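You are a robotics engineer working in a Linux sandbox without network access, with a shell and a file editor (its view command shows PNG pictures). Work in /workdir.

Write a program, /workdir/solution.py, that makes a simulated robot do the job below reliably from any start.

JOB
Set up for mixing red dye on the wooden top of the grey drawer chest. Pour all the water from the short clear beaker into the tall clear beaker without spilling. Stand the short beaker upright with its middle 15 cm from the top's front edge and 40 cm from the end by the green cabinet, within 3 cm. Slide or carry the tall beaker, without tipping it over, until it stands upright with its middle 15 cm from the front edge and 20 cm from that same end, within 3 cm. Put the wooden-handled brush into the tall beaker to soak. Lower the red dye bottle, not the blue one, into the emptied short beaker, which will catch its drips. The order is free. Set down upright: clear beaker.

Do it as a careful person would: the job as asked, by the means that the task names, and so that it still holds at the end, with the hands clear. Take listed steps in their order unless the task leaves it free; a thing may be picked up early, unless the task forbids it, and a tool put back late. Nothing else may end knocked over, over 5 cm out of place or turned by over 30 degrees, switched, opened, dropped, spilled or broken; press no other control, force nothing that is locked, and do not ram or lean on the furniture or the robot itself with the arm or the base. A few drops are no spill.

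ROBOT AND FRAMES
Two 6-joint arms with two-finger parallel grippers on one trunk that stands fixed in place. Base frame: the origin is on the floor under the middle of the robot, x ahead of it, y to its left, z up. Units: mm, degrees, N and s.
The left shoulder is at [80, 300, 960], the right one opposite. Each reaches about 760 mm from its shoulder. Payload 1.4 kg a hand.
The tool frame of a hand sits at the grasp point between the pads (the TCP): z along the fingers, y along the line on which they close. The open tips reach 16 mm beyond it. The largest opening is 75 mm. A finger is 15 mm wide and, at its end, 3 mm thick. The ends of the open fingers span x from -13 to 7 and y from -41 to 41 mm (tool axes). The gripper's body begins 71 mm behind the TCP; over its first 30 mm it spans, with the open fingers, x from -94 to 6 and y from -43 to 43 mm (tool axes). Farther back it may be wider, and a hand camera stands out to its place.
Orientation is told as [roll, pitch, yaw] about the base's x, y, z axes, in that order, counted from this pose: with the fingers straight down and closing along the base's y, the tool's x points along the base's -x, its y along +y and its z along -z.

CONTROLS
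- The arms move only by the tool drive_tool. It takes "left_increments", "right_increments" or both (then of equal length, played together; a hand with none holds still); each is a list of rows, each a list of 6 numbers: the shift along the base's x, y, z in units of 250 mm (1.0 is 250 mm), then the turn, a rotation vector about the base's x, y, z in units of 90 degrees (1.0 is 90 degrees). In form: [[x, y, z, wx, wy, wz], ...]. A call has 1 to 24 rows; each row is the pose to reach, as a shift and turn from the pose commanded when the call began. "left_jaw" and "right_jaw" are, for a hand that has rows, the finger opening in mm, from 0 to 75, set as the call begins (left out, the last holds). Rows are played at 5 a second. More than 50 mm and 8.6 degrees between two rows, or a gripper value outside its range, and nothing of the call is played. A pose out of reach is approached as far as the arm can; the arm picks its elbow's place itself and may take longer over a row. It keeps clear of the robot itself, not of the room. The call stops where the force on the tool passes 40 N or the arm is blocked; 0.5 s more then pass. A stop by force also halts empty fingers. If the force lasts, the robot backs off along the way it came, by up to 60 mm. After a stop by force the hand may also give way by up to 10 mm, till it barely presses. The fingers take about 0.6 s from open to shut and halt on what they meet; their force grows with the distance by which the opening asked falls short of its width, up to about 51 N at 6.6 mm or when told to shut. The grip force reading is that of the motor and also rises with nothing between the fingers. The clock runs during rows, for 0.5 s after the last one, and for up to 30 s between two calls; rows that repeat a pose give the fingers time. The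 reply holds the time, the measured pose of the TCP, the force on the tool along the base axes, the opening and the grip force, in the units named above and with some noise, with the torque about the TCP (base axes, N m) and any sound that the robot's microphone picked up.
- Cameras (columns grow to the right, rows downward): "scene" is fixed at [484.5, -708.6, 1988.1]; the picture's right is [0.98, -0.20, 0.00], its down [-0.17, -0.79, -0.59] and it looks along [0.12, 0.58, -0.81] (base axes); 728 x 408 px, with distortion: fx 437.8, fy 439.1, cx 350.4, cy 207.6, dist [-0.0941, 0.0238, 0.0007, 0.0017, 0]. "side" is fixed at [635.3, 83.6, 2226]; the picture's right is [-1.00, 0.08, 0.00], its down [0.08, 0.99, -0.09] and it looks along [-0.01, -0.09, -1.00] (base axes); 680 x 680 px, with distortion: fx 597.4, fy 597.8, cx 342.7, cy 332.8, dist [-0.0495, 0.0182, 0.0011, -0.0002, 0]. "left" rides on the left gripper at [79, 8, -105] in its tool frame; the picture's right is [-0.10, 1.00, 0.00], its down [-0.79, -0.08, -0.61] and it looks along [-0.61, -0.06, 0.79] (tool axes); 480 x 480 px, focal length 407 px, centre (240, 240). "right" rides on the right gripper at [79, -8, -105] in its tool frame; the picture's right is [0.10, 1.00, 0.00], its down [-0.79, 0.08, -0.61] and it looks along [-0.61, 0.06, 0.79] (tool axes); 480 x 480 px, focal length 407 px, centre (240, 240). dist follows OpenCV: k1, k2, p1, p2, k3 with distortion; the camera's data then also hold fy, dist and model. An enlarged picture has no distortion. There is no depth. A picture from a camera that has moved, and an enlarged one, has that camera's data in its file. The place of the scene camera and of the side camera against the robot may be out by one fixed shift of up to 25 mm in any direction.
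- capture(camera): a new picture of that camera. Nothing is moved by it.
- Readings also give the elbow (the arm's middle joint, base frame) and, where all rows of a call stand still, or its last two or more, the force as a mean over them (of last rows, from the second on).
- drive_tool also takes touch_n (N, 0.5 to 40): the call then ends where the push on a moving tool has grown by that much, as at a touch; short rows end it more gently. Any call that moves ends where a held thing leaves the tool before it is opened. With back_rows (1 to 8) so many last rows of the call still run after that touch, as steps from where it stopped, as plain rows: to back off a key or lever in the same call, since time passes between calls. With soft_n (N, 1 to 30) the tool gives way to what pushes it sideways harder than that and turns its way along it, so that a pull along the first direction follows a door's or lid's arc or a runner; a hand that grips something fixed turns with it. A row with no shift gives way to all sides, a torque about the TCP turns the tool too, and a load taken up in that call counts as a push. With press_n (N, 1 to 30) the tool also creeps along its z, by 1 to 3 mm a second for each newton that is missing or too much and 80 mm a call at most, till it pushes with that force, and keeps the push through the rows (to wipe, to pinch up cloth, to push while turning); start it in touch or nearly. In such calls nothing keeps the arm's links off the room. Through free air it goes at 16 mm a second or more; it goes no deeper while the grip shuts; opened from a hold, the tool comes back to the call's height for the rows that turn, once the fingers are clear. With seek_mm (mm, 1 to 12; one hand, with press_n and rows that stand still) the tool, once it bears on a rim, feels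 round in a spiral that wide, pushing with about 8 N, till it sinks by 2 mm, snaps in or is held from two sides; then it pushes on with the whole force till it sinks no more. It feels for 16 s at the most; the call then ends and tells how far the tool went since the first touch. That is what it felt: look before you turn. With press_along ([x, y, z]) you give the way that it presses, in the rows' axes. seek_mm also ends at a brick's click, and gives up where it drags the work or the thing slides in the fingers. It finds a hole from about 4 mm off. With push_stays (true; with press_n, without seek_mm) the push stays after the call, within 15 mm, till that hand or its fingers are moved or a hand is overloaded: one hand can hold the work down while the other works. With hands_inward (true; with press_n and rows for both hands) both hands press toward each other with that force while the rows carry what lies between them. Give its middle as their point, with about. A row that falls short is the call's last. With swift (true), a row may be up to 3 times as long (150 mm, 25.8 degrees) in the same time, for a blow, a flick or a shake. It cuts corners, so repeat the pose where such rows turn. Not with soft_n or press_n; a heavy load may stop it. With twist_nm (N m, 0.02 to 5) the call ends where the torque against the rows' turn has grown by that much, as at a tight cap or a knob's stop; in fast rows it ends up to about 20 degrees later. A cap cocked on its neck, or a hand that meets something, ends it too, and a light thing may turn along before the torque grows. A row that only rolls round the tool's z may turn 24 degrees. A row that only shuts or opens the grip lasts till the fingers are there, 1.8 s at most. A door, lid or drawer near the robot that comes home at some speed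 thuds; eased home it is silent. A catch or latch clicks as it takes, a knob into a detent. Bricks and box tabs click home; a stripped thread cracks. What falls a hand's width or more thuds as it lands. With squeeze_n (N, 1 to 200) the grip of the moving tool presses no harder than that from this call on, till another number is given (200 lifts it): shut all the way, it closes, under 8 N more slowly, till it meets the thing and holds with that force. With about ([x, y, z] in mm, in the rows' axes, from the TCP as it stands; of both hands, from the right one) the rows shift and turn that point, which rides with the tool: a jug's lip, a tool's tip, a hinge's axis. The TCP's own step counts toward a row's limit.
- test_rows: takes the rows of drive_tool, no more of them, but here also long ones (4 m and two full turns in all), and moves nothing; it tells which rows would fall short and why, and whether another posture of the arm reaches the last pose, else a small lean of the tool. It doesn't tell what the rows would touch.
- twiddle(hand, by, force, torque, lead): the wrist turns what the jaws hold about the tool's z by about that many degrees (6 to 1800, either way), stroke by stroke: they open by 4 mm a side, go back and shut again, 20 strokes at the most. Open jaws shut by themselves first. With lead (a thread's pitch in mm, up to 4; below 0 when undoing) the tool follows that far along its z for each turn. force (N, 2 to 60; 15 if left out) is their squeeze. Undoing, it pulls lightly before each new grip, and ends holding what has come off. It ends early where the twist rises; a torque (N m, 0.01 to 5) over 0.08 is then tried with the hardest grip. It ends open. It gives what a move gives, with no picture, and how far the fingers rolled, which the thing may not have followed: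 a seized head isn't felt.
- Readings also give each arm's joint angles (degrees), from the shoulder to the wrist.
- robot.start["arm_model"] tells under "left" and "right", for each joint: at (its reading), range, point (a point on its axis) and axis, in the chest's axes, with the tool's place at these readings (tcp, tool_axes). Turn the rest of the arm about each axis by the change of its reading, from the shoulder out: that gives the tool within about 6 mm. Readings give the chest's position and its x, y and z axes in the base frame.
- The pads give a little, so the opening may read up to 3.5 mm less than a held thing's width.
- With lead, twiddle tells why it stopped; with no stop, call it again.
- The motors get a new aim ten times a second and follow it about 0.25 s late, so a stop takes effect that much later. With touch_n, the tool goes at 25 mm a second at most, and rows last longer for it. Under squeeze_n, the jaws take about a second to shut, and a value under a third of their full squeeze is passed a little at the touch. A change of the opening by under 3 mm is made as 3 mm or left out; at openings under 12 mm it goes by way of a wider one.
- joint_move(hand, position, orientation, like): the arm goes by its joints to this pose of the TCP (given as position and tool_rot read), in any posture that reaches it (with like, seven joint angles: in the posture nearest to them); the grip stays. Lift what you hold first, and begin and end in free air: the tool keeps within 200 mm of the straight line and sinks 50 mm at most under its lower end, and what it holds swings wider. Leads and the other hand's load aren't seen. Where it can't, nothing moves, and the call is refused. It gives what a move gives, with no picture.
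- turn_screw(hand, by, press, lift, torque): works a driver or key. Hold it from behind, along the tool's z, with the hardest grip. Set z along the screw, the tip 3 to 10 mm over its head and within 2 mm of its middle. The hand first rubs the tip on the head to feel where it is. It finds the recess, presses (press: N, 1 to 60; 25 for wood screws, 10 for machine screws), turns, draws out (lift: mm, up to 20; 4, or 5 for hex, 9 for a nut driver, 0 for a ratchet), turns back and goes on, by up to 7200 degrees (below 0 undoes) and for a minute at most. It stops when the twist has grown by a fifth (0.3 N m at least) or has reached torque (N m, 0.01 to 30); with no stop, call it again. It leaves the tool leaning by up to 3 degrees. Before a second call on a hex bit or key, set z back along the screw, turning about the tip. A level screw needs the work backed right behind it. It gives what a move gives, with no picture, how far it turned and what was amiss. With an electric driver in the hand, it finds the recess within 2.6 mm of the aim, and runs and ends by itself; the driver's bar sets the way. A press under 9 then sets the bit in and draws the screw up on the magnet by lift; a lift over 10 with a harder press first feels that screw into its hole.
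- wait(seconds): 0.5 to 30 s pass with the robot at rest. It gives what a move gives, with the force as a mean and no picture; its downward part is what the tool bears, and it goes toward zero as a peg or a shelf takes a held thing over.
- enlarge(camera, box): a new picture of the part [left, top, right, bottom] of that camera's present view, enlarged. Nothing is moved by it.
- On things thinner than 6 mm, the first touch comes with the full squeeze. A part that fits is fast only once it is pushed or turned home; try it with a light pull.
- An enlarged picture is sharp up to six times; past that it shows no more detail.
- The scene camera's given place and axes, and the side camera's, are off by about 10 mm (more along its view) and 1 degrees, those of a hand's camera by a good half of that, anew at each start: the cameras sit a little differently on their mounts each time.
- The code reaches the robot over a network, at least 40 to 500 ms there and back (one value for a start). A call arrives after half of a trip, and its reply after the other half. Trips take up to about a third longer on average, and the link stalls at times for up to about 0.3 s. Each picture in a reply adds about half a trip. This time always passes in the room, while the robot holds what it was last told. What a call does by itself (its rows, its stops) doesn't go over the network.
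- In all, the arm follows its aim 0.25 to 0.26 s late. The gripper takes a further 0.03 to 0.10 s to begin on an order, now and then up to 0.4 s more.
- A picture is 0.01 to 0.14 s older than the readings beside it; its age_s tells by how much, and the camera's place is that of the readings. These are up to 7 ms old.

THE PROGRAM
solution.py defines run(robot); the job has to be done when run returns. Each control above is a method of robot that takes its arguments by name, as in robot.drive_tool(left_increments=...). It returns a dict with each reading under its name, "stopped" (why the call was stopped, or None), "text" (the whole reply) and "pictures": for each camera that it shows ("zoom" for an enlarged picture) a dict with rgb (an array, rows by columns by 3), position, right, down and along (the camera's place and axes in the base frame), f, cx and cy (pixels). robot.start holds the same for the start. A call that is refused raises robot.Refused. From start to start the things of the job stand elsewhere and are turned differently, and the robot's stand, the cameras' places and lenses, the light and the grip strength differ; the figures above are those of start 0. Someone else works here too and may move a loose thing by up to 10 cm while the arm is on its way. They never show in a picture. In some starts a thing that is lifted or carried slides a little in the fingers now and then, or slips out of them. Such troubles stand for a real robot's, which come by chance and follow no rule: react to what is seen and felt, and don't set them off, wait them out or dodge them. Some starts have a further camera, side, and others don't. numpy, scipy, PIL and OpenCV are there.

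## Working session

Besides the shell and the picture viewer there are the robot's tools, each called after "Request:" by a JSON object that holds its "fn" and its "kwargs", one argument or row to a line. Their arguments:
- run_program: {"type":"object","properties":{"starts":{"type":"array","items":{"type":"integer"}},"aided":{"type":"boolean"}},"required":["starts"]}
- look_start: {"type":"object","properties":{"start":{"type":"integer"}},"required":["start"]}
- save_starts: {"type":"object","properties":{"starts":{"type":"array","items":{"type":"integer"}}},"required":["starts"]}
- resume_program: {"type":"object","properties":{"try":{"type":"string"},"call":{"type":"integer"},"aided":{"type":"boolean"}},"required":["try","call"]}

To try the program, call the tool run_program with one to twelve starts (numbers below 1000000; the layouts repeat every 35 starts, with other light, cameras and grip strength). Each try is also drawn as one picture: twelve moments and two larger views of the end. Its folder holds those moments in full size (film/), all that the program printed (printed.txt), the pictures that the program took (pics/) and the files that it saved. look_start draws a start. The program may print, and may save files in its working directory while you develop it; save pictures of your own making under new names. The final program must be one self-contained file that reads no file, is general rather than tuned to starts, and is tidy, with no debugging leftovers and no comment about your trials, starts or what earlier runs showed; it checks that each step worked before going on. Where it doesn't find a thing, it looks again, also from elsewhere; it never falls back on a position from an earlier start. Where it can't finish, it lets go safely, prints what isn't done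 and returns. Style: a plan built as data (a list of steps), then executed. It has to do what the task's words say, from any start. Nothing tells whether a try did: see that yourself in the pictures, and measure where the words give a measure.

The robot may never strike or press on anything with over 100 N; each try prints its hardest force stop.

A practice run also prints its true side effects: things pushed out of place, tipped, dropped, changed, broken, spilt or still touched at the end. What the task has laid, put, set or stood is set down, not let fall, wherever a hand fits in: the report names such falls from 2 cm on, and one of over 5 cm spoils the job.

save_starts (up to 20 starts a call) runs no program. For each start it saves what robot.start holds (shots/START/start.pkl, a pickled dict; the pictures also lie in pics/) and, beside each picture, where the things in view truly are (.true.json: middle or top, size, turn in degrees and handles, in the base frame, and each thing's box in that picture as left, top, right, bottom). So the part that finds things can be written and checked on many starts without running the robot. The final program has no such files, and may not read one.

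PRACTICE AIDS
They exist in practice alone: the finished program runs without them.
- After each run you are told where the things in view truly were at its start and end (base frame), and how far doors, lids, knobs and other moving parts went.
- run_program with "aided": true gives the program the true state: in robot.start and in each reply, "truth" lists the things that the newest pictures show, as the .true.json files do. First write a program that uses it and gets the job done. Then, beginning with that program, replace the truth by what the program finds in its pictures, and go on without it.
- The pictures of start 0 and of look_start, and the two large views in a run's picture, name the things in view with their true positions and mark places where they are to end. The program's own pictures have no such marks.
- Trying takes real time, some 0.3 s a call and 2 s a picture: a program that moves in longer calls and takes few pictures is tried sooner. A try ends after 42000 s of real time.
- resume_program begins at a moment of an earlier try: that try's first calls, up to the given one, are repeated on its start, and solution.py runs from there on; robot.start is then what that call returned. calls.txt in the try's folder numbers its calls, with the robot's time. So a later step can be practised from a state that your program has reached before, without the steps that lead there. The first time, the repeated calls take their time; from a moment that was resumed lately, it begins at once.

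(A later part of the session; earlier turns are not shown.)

```bash
cd /workdir && ls && wc -l src/*.py && cat dev/mk.sh && cat dev/ed.py
```

```text
dev
pics
runs
shots
solution.py
src
src_015
src_016
src_018
src_019
src_020
src_021
src_022
src_026
start0
v
  324 src/10_geom.py
  319 src/20_plan.py
   73 src/25_route.py
  446 src/30_view.py
  116 src/40_arm.py
  420 src/60_job.py
 1698 total
#!/bin/bash
# mk.sh -> final; mk.sh dev -> with logging; mk.sh noside -> logging, without the side camera
cd /workdir
case "$1" in
 dev) cat src/[0-9]*.py dev/log.py > solution.py;;
 noside) (cat src/[0-9]*.py; sed 's/NO_SIDE=False/NO_SIDE=True/' dev/log.py) > solution.py;;
 *) cat src/[0-9]*.py > solution.py;;
esac
python3 -c "import ast;ast.parse(open('solution.py').read())"
def sub(p,old,new):
    s=open(p).read(); assert s.count(old)==1,(p,old,s.count(old)); open(p,'w').write(s.replace(old,new))
def span(p,a,b,new):
    s=open(p).read(); i=s.index(a); j=s.index(b,i) if b else len(s); open(p,'w').write(s[:i]+new+s[j:])
G,P,R,V,A,J=['/workdir/src/'+n+'.py' for n in('10_geom','20_plan','25_route','30_view','40_arm','60_job')]
```

```bash
cd /workdir && cat src/10_geom.py src/20_plan.py
```

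```text
"""Set up for mixing red dye on the drawer chest.

Both beakers are wider than the jaws, so they are pinched by the wall; the bottle is
taken by its cap and the brush by the end of its handle. The fixed cameras find the top
and the things on it, a hand's camera guides each grip. Units are mm and degrees; a pose
is a 4 x 4 matrix in the base frame.
"""
import re
from contextlib import suppress
from copy import copy
from dataclasses import dataclass, replace

import cv2
import numpy as np
from scipy.spatial.transform import Rotation

# ---------------------------------------------------------------------------- the job

# The top's frame starts at its front corner by the green cabinet: x runs along the
# front edge and y towards the wall.
TOP_HEIGHT = 920.0
TOP_SIZE = (1060.0, 640.0)
TOP_THICKNESS = 20.0
TALL, SHORT, RED, BLUE, BRUSH = ("tall beaker", "short beaker", "red bottle", "blue bottle",
                                 "brush")
BEAKERS = (TALL, SHORT)
GOALS = {TALL: (200.0, 150.0), SHORT: (400.0, 150.0)}
GOAL_TOLERANCE, GOAL_TOLERANCE_IN_USE = 19.0, 24.0
CONTAINERS = {RED: SHORT, BRUSH: TALL}
FLOOR_THICKNESS = 4.0

# A thing's frame starts at the middle of its foot (the brush's: of its bristles' end),
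# with z along its axis. Profiles list (z, radius).
BOTTLE_PROFILE = ((0, 25.5), (90, 25.5), (108, 11), (114, 11), (114.1, 13), (130, 13))
PROFILES = {
    TALL: ((0, 42.5), (150, 50)),
    SHORT: ((0, 34), (100, 40)),
    RED: BOTTLE_PROFILE,
    BLUE: BOTTLE_PROFILE,
    BRUSH: ((0, 14), (58, 14), (58.1, 8.5), (183, 8.5), (188, 4)),
}
HEIGHT = {name: profile[-1][0] for name, profile in PROFILES.items()}
LYING_AXIS_HEIGHT = {BRUSH: 8.0, RED: 25.5}

# --------------------------------------------------------------------------- geometry

UP = np.array([0.0, 0.0, 1.0])
FINGERS_DOWN = np.diag([-1.0, 1.0, -1.0, 1.0])


def shift(x, y, z):
    """Translation(s); the arguments broadcast."""
    offset = np.stack(np.broadcast_arrays(x, y, z), -1)
    pose = np.broadcast_to(np.eye(4), offset.shape[:-1] + (4, 4)).copy()
    pose[..., :3, 3] = offset
    return pose


def turn(axis, degrees):
    """Rotation(s) about the axis 'x', 'y' or 'z'."""
    i, j = {"x": (1, 2), "y": (2, 0), "z": (0, 1)}[axis]
    angle = np.radians(degrees)
    pose = np.broadcast_to(np.eye(4), np.shape(angle) + (4, 4)).copy()
    pose[..., i, i] = pose[..., j, j] = np.cos(angle)
    pose[..., j, i] = np.sin(angle)
    pose[..., i, j] = -np.sin(angle)
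    return pose


def moved(pose, offset, spin=(0.0, 0.0, 0.0)):
    """The pose shifted, and turned about its own origin, in base axes."""
    result = pose.copy()
    result[:3, :3] = Rotation.from_rotvec(spin, degrees=True).as_matrix() @ pose[:3, :3]
    result[:3, 3] += offset
    return result


def difference(start, end):
    """The shift and the rotation vector that lead from one pose to another."""
    spin = Rotation.from_matrix(end[:3, :3] @ start[:3, :3].T).as_rotvec(degrees=True)
    return end[:3, 3] - start[:3, 3], spin


def between(start, end, step, turn_step):
    """Evenly spaced poses after start, up to and including end."""
    offset, spin = difference(start, end)
    count = int(max(np.linalg.norm(offset) / step, np.linalg.norm(spin) / turn_step)) + 1
    share = np.arange(1, count + 1)[:, None] / count
    poses = shift(*(start[:3, 3] + share * offset).T)
    poses[:, :3, :3] = (Rotation.from_rotvec(share * spin, degrees=True).as_matrix()
                        @ start[:3, :3])
    return poses


def along(waypoints, step, turn_step):
    return np.concatenate([between(a, b, step, turn_step)
                           for a, b in zip(waypoints, waypoints[1:])])


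def transform(pose, points):
    """Points (n, 3) under a pose or a stack of poses."""
    return (np.asarray(points, float) @ np.swapaxes(pose[..., :3, :3], -1, -2)
            + pose[..., None, :3, 3])


def inverse(pose):
    return np.linalg.inv(pose)


def unit(vectors):
    return vectors / np.maximum(np.linalg.norm(vectors, axis=-1, keepdims=True), 1e-9)


def limited(vector, most):
    return vector * most / max(np.linalg.norm(vector), most)


def ramp(value, low, high):
    return np.clip((value - low) / (high - low), 0, 1)


def heading(vector):
    return np.degrees(np.arctan2(vector[1], vector[0]))


def lean(pose):
    """The angle between a thing's axis and the vertical."""
    return np.degrees(np.arccos(np.clip(pose[2, 2], -1, 1)))


def untwisted(pose, like):
    """A round thing's pose, spun about its own axis to agree best with another."""
    return pose @ turn("z", heading(pose[:3, :3].T @ like[:3, 0]))


def apart(a, b):
    """The level distance between the origins of two poses."""
    return np.linalg.norm(a[:2, 3] - b[:2, 3])


def lying(name, direction):
    """A thing flat on the ground, its axis pointing that way from its foot at the origin."""
    return shift(0.0, 0.0, LYING_AXIS_HEIGHT[name]) @ turn("z", direction) @ turn("y", 90.0)


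def mixes(*ranges):
    """All mixes of one value from each range, as one row for each range."""
    return np.reshape(np.meshgrid(*ranges), (len(ranges), -1)).astype(float)


def circle(radius, z, count):
    angle = np.arange(count) * 2 * np.pi / count
    return np.stack([radius * np.cos(angle), radius * np.sin(angle), np.full(count, z)], 1)


def radius_at(name, z):
    return np.interp(z, *np.transpose(PROFILES[name]))


# ------------------------------------------------------------------ reach and clearance

SHOULDERS = {"left": np.array([60.0, 300.0, 960.0]), "right": np.array([60.0, -300.0, 960.0])}
UPPER_ARM, FOREARM, FOREARM_SET, SHOULDER_OFFSET, WRIST_LINK = 264.0, 252.2, 13.75, 20.0, 74.0
TCP_FROM_WRIST = np.array([44.0, 0.0, 166.3])

# In the tool frame: the hand's camera, and a line of sight that passes the fingertips.
HAND_CAMERA = np.array([79.0, 0.0, -105.0])
HAND_SIGHT = np.array([-0.39, 0.0, 0.92])

REST = {side: shift(285.0, shoulder[1], 1020.0) @ turn("y", -50.0) @ FINGERS_DOWN
        for side, shoulder in SHOULDERS.items()}


def posture(side, tools):
    """For tool poses (n, 4, 4): the degrees left to the nearest joint limit, and the
    places of the elbow and of the forearm's end."""
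    wrist = tools[:, :3, 3] - tools[:, :3, :3] @ TCP_FROM_WRIST - SHOULDERS[side]
    outward = unit(wrist * [1, 1, 0])
    normal = np.cross(UP, outward)
    tool_x, tool_z = tools[:, :3, 0], tools[:, :3, 2]
    pitch = np.arctan2((tool_z * outward).sum(1), tool_z[:, 2]) % (2 * np.pi)
    link = outward * np.sin(pitch)[:, None] + UP * np.cos(pitch)[:, None]
    forearm_end = wrist - WRIST_LINK * link
    out, up = (forearm_end * outward).sum(1) - SHOULDER_OFFSET, forearm_end[:, 2]
    span = np.hypot(out, up)
    bend = np.arccos(np.clip((span ** 2 - UPPER_ARM ** 2 - FOREARM ** 2)
                             / (2 * UPPER_ARM * FOREARM), -1, 1))
    lift = np.arctan2(out, up) - np.arctan2(FOREARM * np.sin(bend),
                                            UPPER_ARM + FOREARM * np.cos(bend))
    swing = np.arcsin(np.clip((tool_z * normal).sum(1), -1, 1))
    roll = np.arccos(np.clip((np.cross(normal, link) * tool_x).sum(1), -1, 1))
    camera = transform(tools, [HAND_CAMERA])[:, 0] - SHOULDERS[side]
    slack = np.min([
        np.linalg.norm(np.maximum(camera, (-np.inf, -np.inf, 0)), axis=1) - 105,
        100 - np.abs(np.degrees(np.arctan2(wrist[:, 1], wrist[:, 0]))),
        np.degrees(lift) + 70,
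        170 - FOREARM_SET - np.degrees(bend),
        (UPPER_ARM + FOREARM - span) / 2,
        88 - np.abs(np.degrees(pitch - lift - bend) - FOREARM_SET),
        75 - np.abs(np.degrees(swing)),
        118 - np.degrees(roll),
    ], axis=0)
    elbow = (outward * (SHOULDER_OFFSET + UPPER_ARM * np.sin(lift))[:, None]
             + UP * UPPER_ARM * np.cos(lift)[:, None])
    return slack, elbow + SHOULDERS[side], forearm_end + SHOULDERS[side]


def finger_spheres(jaw):
    """Rows of (x, y, z, radius) in the tool frame."""
    one = ((-1, 2, 10, 6), (-2, 3, -6, 8), (-5, 8, -28, 12), (-9, 12, -54, 16),
           (-32, 8, -44, 15), (-58, 8, -62, 14))
    return np.array([(x, sign * (jaw / 2 + y), z, r) for x, y, z, r in one for sign in (-1, 1)])


HAND_SPHERES = np.array(
    [(x, y, -90, 21) for x in (-14, -44, -74) for y in (-27, 0, 27)]
    + [(-44, 0, -125, 36), (-44, 0, -166, 40), (10, 0, -125, 10), (35, 0, -120, 10),
       (58, 0, -115, 12), (84, 0, -112, 22)], float)


def surface(name):
    """Points all over a thing, in its frame."""
    levels = np.linspace(0, HEIGHT[name], int(HEIGHT[name] / 30) + 2)
    return np.concatenate([circle(radius_at(name, z), z, 12) for z in levels])


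def distance_to(name, pose, points):
    """The distance of points from a thing, taken as solid; negative inside."""
    local = (points - pose[:3, 3]) @ pose[:3, :3]
    z = local[..., 2]
    side = np.hypot(local[..., 0], local[..., 1]) - radius_at(name, z)
    end = np.maximum(z - HEIGHT[name], -z)
    return (np.hypot(np.maximum(side, 0), np.maximum(end, 0))
            + np.minimum(np.maximum(side, end), 0))


def room(name, pose, others):
    """How far a thing in this pose is from the nearest of others, given as (name, pose)."""
    body = transform(pose, surface(name))
    return min((distance_to(*other, body).min() for other in others), default=np.inf)


def arm_spheres(side, tool, jaw):
    """Spheres that amply fill a whole arm, as rows of (x, y, z, radius) in the base frame."""
    _, (elbow,), (forearm_end,) = posture(side, tool[None])
    wrist = transform(tool, [-TCP_FROM_WRIST])[0]
    across = unit(np.cross(UP, wrist - SHOULDERS[side]))
    forearm_start = elbow + 60 * np.cross(unit(forearm_end - elbow), across)
    wrist_motor = wrist + 58 * np.cross(unit(wrist - forearm_end), across)
    chain = [SHOULDERS[side], elbow, forearm_start, forearm_end, wrist, wrist_motor]
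    links = np.linspace(chain[:-1], chain[1:], 8).reshape(-1, 3)
    hand = np.concatenate([HAND_SPHERES, finger_spheres(jaw)])
    return np.block([[transform(tool, hand[:, :3]), hand[:, 3:] + np.minimum(hand[:, 3:], 11)],
                     [links, np.full((len(links), 1), 48.0)]])


@dataclass
class Scene:
    """What is known: the top's pose, the poses of the things on it, whether the water is
    poured, by how much more than usual all these places may be off, and the ways that
    came to nothing."""
    top: np.ndarray
    things: dict
    poured: bool = False
    doubt: float = 0.0
    failures: tuple = ()

    def spot(self, x, y):
        """An upright pose on the top."""
        return shift(x, y, self.top[2, 3])

    def goal(self, name):
        """Where a thing is to end."""
        if name in CONTAINERS:
            return shift(*self.things[CONTAINERS[name]][:3, 3] + FLOOR_THICKNESS * UP)
        return self.top @ shift(*GOALS[name], 0.0)

    def container_of(self, name):
        container = CONTAINERS.get(name)
        if {name, container} <= set(self.things) and lean(self.things[name]) < 45:
            if apart(self.things[name], self.things[container]) < radius_at(container, 0):
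                return container
        return None

    def contents(self, name):
        return [other for other in self.things if name and self.container_of(other) == name]

    def is_filled(self, name):
        return name == (TALL if self.poured else SHORT)

    def is_placed(self, name):
        """Whether a beaker stands at its goal. One in use isn't moved again for a little."""
        in_use = self.is_filled(name) or self.contents(name)
        tolerance = GOAL_TOLERANCE_IN_USE if in_use else GOAL_TOLERANCE
        return name in self.things and apart(self.things[name], self.goal(name)) < tolerance

    def with_thing(self, name, pose):
        """The scene with a thing elsewhere, along with what stands in it."""
        carried = {other: moved(self.things[other], (pose - self.things[name])[:3, 3])
                   for other in self.contents(name)}
        return replace(self, things={**self.things, **carried, name: pose})

    def without(self, name):
        gone = [name, *self.contents(name)]
        return replace(self, things={n: pose for n, pose in self.things.items() if n not in gone})

    def shifted(self, change):
        return replace(self, top=change @ self.top,
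                       things={name: change @ pose for name, pose in self.things.items()})

    def gap(self, side, points, radii, floor=True):
        """The least gap from spheres (n, k) to the things, the wall, the cabinet, the
        other hand at rest and, if asked, the top."""
        local = (points - self.top[:3, 3]) @ self.top[:3, :3]
        other = REST["right" if side == "left" else "left"][:3, 3] - (90, 0, 0)
        gaps = [TOP_SIZE[1] - local[..., 1],
                np.maximum(local[..., 0] + 270, 130 - local[..., 1]),
                np.linalg.norm((points - other)[..., :2], axis=-1) - 120]
        gaps += [distance_to(name, pose, points) for name, pose in self.things.items()]
        if self.contents(TALL):  # the handle may lean out over any part of the rim
            gaps.append(distance_to(TALL, moved(self.things[TALL], 30 * UP), points))
        if floor:
            gaps.append(local[..., 2] + self.doubt)
        return (np.min(gaps, axis=0) - radii).min(axis=1)


# --------------------------------------------------------------------------- planning

IMPOSSIBLE, EASY_COST, STEP_COST = 1e4, 18.0, 12.0
EASY_REACH = 600.0
JAW = {TALL: 40.0, SHORT: 38.0, RED: 56.0, BRUSH: 44.0}
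BRUSH_GRIP = 167.0
CARRY_HEIGHT = {TALL: 15.0, SHORT: 13.0, RED: 18.0, BRUSH: 25.0}
FALL_COST = {TALL: 1.5, SHORT: 1.5, RED: 0.8, BRUSH: 0.3}
SPINS = np.arange(0.0, 360.0, 10.0)
LEANS = np.array([0.0, -4.0, 4.0, -8.0, 8.0, -12.0, 12.0])
LEAN_COSTS = LEANS ** 2 / 3
LOOK_AT = {TALL: 125.0, SHORT: 75.0, RED: 100.0, BRUSH: 60.0}

# The short beaker's tilt, and how far its lip then lies inside and above the tall rim.
POUR_CURVE = np.array([(0, -24, 38), (15, -4, 49), (30, 16, 58), (45, 28, 52), (60, 32, 40),
                       (75, 34, 31), (90, 36, 27), (104, 38, 30)], float)


def strain(side, scene, tools, jaw, target=None, load=None, on_top=False):
    """A cost for each tool pose, rising as the joint limits or obstacles come near.

    The fingers may touch the target. load is (name, its pose in the tool frame). With
    on_top the fingers and the load may touch the top as well.
    """
    shape = tools.shape[:-2]
    tools = tools.reshape(-1, 4, 4)
    slack, elbow, forearm_end = posture(side, tools)
    cost = np.full(len(tools), IMPOSSIBLE)
    reached = slack > 0.5
    if not reached.any():
        return cost.reshape(shape)
    tools, elbow, forearm_end = tools[reached], elbow[reached], forearm_end[reached]
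    share = np.linspace(0, 1, 5)[None, :, None]
    forearm = elbow[:, None] * share + forearm_end[:, None] * (1 - share)
    free = finger_spheres(jaw)
    if load:
        carried = transform(load[1], surface(load[0]))
        free = np.concatenate([free, np.pad(carried, ((0, 0), (0, 1)))])
    gap = np.min([
        scene.gap(side, forearm, 42.0),
        scene.gap(side, transform(tools, HAND_SPHERES[:, :3]), HAND_SPHERES[:, 3]),
        scene.without(target).gap(side, transform(tools, free[:, :3]), free[:, 3], not on_top),
    ], axis=0)
    cost[reached] = np.where(gap < 3, IMPOSSIBLE,
                             (np.maximum(28 + scene.doubt - gap, 0) / 5) ** 2
                             + (np.maximum(8 - slack[reached], 0) / 1.5) ** 2)
    return cost.reshape(shape)


def grips(name, container, filled):
    """The ways to hold a thing, filled with water or not, that goes into this container or
    into none: tool poses in its frame, and a cost for each."""
    if name in BEAKERS:
        pitch, hand = mixes([*range(25, 70, 3), *range(70, 79, 2)], (-1, 1))
        # A long, level finger would wedge the curved wall out of the pinch. At the edge of
        # reach the wall is pinched short of its side, which swings the beaker nearer.
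        length = np.interp(pitch, (30, 45, 60), (46, 39, 33))
        depth = length / 2 * np.cos(np.radians(pitch)) + np.interp(pitch, (46, 64), (0, 4))
        early = np.interp(pitch, (70, 78), (0, 20))
        wall = np.sqrt((radius_at(name, HEIGHT[name] - depth) - 3) ** 2 - early ** 2)
        tools = (shift(-9 - early, hand * wall, HEIGHT[name] - depth) @ turn("x", -3.0 * hand)
                 @ turn("y", -pitch) @ FINGERS_DOWN @ shift(-7.0, 0.0, length / 2 - 16))
        shallow = np.maximum(pitch - (53 if filled else 56), 0) / 2
        return tools, (1 + filled) * (np.maximum(pitch - 38, 0) / 8) ** 2 + shallow ** 2
    if name == BRUSH:
        pitch, height, flip = mixes(np.arange(55, 116, 5), [BRUSH_GRIP], [0])
        if not container:
            pitch, height, flip = mixes((60, 75, 90, 105, 120), (80, 115, 150), (0, 180))
        tools = (shift(0.0, 0.0, height) @ turn("y", -pitch) @ FINGERS_DOWN
                 @ shift(0.0, 0.0, -7.0) @ turn("z", flip))
        return tools, ((pitch - 82) / 15) ** 2
    pitch = np.arange(30.0, 96, 5)
    tools = (shift(0.0, 0.0, HEIGHT[name] - 8.5) @ turn("y", -pitch) @ FINGERS_DOWN
             @ shift(1.0, 0.0, -4.0))
    return tools, ((pitch - 50) / 20) ** 2


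def hovering(name, things, grip):
    """The tool poses from which a grip is closed in on, and to which it is left."""
    if name in BEAKERS:
        return things @ shift(-8.0, 0.0, 12 - 44 * grip[..., 2, 2]) @ grip
    if name == BRUSH:
        return shift(0.0, 0.0, 12.0) @ things @ grip @ shift(0.0, 0.0, -30.0)
    return things @ shift(-30.0, 0.0, 6.0) @ grip


def backed_off(side, scene, tool, jaw):
    """A tool pose in reach that lifts the fingers off whatever they were at."""
    back, nod = mixes((25, 10), range(-15, 16, 5))
    tools = shift(0.0, 0.0, 20.0) @ tool @ shift(0.0, 0.0, -back) @ turn("y", nod)
    return tools[np.argmin(strain(side, scene, tools, jaw) + (nod / 6) ** 2)]


def lookout(side, scene, name, grip):
    """A tool pose like the grip, from which the hand's camera has the thing in full view."""
    pitch = lean(grip @ FINGERS_DOWN)
    spin, nod, distance = mixes(range(-40, 41, 20), range(-10, 31, 10), range(175, 266, 30))
    aim = transform(scene.things[name], [(0, 0, LOOK_AT[name])])[0]
    tools = turn("z", spin) @ moved(grip, -grip[:3, 3]) @ turn("y", nod)
    tools = shift(*aim) @ tools @ shift(*-(HAND_CAMERA + distance[:, None] * HAND_SIGHT).T)
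    cost = (strain(side, scene, tools, JAW[name]) + (spin / 18) ** 2 + ((distance - 235) / 30) ** 2
            + (nod / 14) ** 2 + (np.maximum(pitch - nod - 52, 0) / 8) ** 2)
    return tools[np.argmin(cost)]


def pouring(tall, facing, hand, tilts):
    """The short beaker's poses at these tilts. It is held on the side `hand` (+1: its
    y side), and its x axis keeps the direction `facing`."""
    inside, above = (np.interp(tilts, POUR_CURVE[:, 0], POUR_CURVE[:, k]) for k in (1, 2))
    lip = shift(0.0, hand * (radius_at(TALL, HEIGHT[TALL]) - inside), HEIGHT[TALL] + above)
    from_lip = shift(0.0, hand * radius_at(SHORT, HEIGHT[SHORT]), -HEIGHT[SHORT])
    return shift(*tall[:3, 3]) @ turn("z", facing) @ lip @ turn("x", hand * tilts) @ from_lip


def awkwardness(side, things):
    """A small cost for reaching round a thing instead of straight at it."""
    outward = unit((things[..., :3, 3] - SHOULDERS[side]) * [1, 1, 0])
    return 6 * (1 - (outward * things[..., :3, 0]).sum(-1))


def attitudes(name, pose):
    """A thing's pose spun about its own axis, which changes nothing but where a grip
    comes from, and a cost for each spin."""
    if lean(pose) > 45:
        roll = np.arange(-20.0, 21, 5)
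        return pose @ turn("z", roll), (roll / 7) ** 2
    return pose @ turn("z", SPINS), np.zeros(len(SPINS))


def lift_height(name, container):
    return CARRY_HEIGHT[name] + (HEIGHT[container] - FLOOR_THICKNESS if container else 0)


def grip_costs(side, scene, name, tools, place, container):
    """The costs (spins, grips) of taking a thing from a place or of putting it there, and
    the thing's pose for each spin."""
    poses, spin_cost = attitudes(name, place)
    things = poses[:, None]
    path = np.stack([things @ tools, hovering(name, things, tools),
                     shift(0.0, 0.0, lift_height(name, container)) @ things @ tools])
    cost = strain(side, scene.with_thing(name, place), path, JAW[name], container or name,
                  on_top=True).max(0)
    return cost + spin_cost[:, None] + (lean(place) < 45) * awkwardness(side, things), poses


def pour_costs(side, scene, tools):
    """The costs (facings, grips) of emptying the held short beaker into the tall one, which
    is best done from the side on which it stood."""
    cost = np.empty((len(SPINS), len(tools)))
    others, tall = scene.without(SHORT), scene.things[TALL]
    near_side = unit((scene.things[SHORT] - tall)[:2, 3])
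    for k, grip in enumerate(tools):
        things = pouring(tall, SPINS[:, None], np.sign(grip[1, 3]), POUR_CURVE[:, 0])
        cost[:, k] = (strain(side, others, things @ grip, 10.0, TALL, (SHORT, inverse(grip))).max(1)
                      + awkwardness(side, things[:, 0])
                      + 7 * (1 - unit((things[:, 0] - tall)[:, :2, 3]) @ near_side))
    return cost


@dataclass
class Step:
    """Take a thing, empty it on the way if so told, and put it at its goal or, with aside,
    at that pose in the top's frame."""
    name: str
    pour: bool = False
    aside: np.ndarray = None

    @property
    def container(self):
        return CONTAINERS.get(self.name) if self.aside is None else None

    def place(self, scene):
        return scene.goal(self.name) if self.aside is None else scene.top @ self.aside

    def outcome(self, scene):
        return replace(scene.with_thing(self.name, self.place(scene)),
                       poured=scene.poured or self.pour)

    def __str__(self):
        if self.aside is not None:
            return f"set the {self.name} aside"
        if self.container:
            return f"put the {self.name} into the {self.container}"
        return self.pour * "pour the water and " + f"stand the {self.name} at its place"


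@dataclass
class Way:
    """How a step is done: the arm, the grip, and the thing's pose spun to suit it."""
    cost: float
    side: str = None
    grip: np.ndarray = None
    source: np.ndarray = None


def open_steps(scene):
    """The steps of the job that are still to do."""
    done = {TALL: scene.is_placed(TALL), SHORT: scene.is_placed(SHORT) and scene.poured,
            RED: scene.is_placed(SHORT) and scene.container_of(RED),
            BRUSH: scene.container_of(BRUSH)}
    return [Step(name, pour=name == SHORT and not scene.poured) for name in done if not done[name]]


def is_ready(scene, step):
    """Whether all that must come before a step is done, and its place is free."""
    if step.name not in scene.things or step.pour and TALL not in scene.things:
        return False
    if step.container:
        return scene.poured and scene.is_placed(step.container)
    if step.name == SHORT and scene.contents(SHORT):
        return False
    return room(step.name, step.place(scene), scene.without(step.name).things.items()) > 10


def likeness(poses, other):
    """1 for equal poses, falling off as they differ by 30 mm or 12 degrees."""
    change = poses - other
    return np.exp(-(change[..., :3, 3] ** 2).sum(-1) / 30 ** 2
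                  - (change[..., :3, :3] ** 2).sum((-1, -2)) / (2 * np.radians(12) ** 2))


def choose_way(scene, step, sides=tuple(SHOULDERS)):
    """The way with the least strain. It leaves room for the load to turn in the fingers,
    and keeps away from grips that came to nothing."""
    name, best = step.name, Way(IMPOSSIBLE)
    if not is_ready(scene, step):
        return best
    filled = scene.is_filled(name)
    tools, grip_cost = grips(name, step.container, filled)
    neighbours = likeness(tools, tools[:, None]) ** 2
    for side in sides:
        put = grip_costs(side, scene, name, tools, step.place(scene), step.container)[0].min(0)
        if put.min() >= best.cost:
            continue
        pick, sources = grip_costs(side, scene, name, tools, scene.things[name],
                                   scene.container_of(name))
        pick += sum(6 * likeness(sources[:, None] @ tools, way.source @ way.grip)
                    + 4 * likeness(tools, way.grip) for way in scene.failures if way.side == side)
        cost = STEP_COST + 5 * (filled and not step.pour) + grip_cost + pick.min(0)
        if step.pour:
            hopeful = (neighbours * (cost + put < best.cost)).max(1) > 0.3
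            put[hopeful] += pour_costs(side, scene, tools[hopeful]).min(0)
        cost += put + (neighbours * np.minimum(put, 6)).max(1)
        k = np.argmin(cost)
        if cost[k] < best.cost:
            best = Way(cost[k], side, tools[k], sources[np.argmin(pick[:, k])])
    return best


def best_order(scene):
    """The cheapest order of the open steps, with its cost. Steps that can't be done are
    left out, at a high cost."""
    todo = open_steps(scene)
    orders = [(IMPOSSIBLE * len(todo), [])]
    for step in todo:
        cost = choose_way(scene, step).cost
        if cost < IMPOSSIBLE:
            later_cost, later = best_order(step.outcome(scene))
            orders.append((cost + later_cost, [step, *later]))
    return min(orders, key=lambda order: order[0])


def remoteness(place):
    """How far a place lies beyond the easy reach of both arms."""
    return max(min(apart(place, shift(*point)) for point in SHOULDERS.values()) - EASY_REACH, 0)


def free_spots(scene, name):
    """Poses in the top's frame where a thing is in nobody's way."""
    rests = [np.eye(4)]
    if name == BRUSH:
        rests = [lying(name, direction) @ shift(0.0, 0.0, -HEIGHT[name] / 2)
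                 for direction in (25.0, 155.0)]
    taken = list(scene.without(name).things.items())
    if name in CONTAINERS:
        taken += [(other, scene.goal(other)) for other in GOALS]
    spacing = 45 if name in BEAKERS else 65
    spots = [shift(x, y, 0.0) @ rest for x in np.arange(85.0, 950, spacing)
             for y in np.arange(90.0, 420, spacing) for rest in rests]
    return [spot for spot in spots if transform(spot, surface(name))[:, :2].min() > 30
            and not (name in GOALS and apart(scene.top @ spot, scene.goal(name)) < 45)
            and not remoteness(scene.top @ spot) and room(name, scene.top @ spot, taken) > 35]


def aside_steps(scene, name):
    """The most promising steps that set a thing aside, for the other arm or for later."""
    later = scene
    if name in CONTAINERS:
        later = scene.with_thing(TALL, scene.goal(TALL)).with_thing(SHORT, scene.goal(SHORT))
    rated = []
    for spot in free_spots(scene, name):
        step = Step(name, aside=spot)
        cost = choose_way(scene, step).cost
        if cost < IMPOSSIBLE:
            rated.append((cost + choose_way(step.outcome(later), Step(name)).cost, cost, step))
    chosen = []
    for _, cost, step in sorted(rated, key=lambda entry: entry[0]):
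        if all(apart(step.aside, other.aside) > 100 for _, other in chosen):
            chosen.append((cost, step))
    return chosen[:5 if name in BEAKERS else 3]


def make_plan(scene):
    """The list of steps that does the rest of the job with the least strain."""
    opening, scene = [], replace(scene, doubt=0.0)
    cost, steps = best_order(scene)
    while cost > EASY_COST * len(steps) and len(opening) < 3:
        trials = [(aside_cost, aside, *best_order(aside.outcome(scene)))
                  for name in JAW if name in scene.things
                  for aside_cost, aside in aside_steps(scene, name)]
        better = [trial for trial in trials if trial[0] + trial[2] < cost]
        if not better:
            break
        _, aside, cost, steps = min(better, key=lambda trial: trial[0] + trial[2])
        opening.append(aside)
        scene = aside.outcome(scene)
    return opening + steps
```

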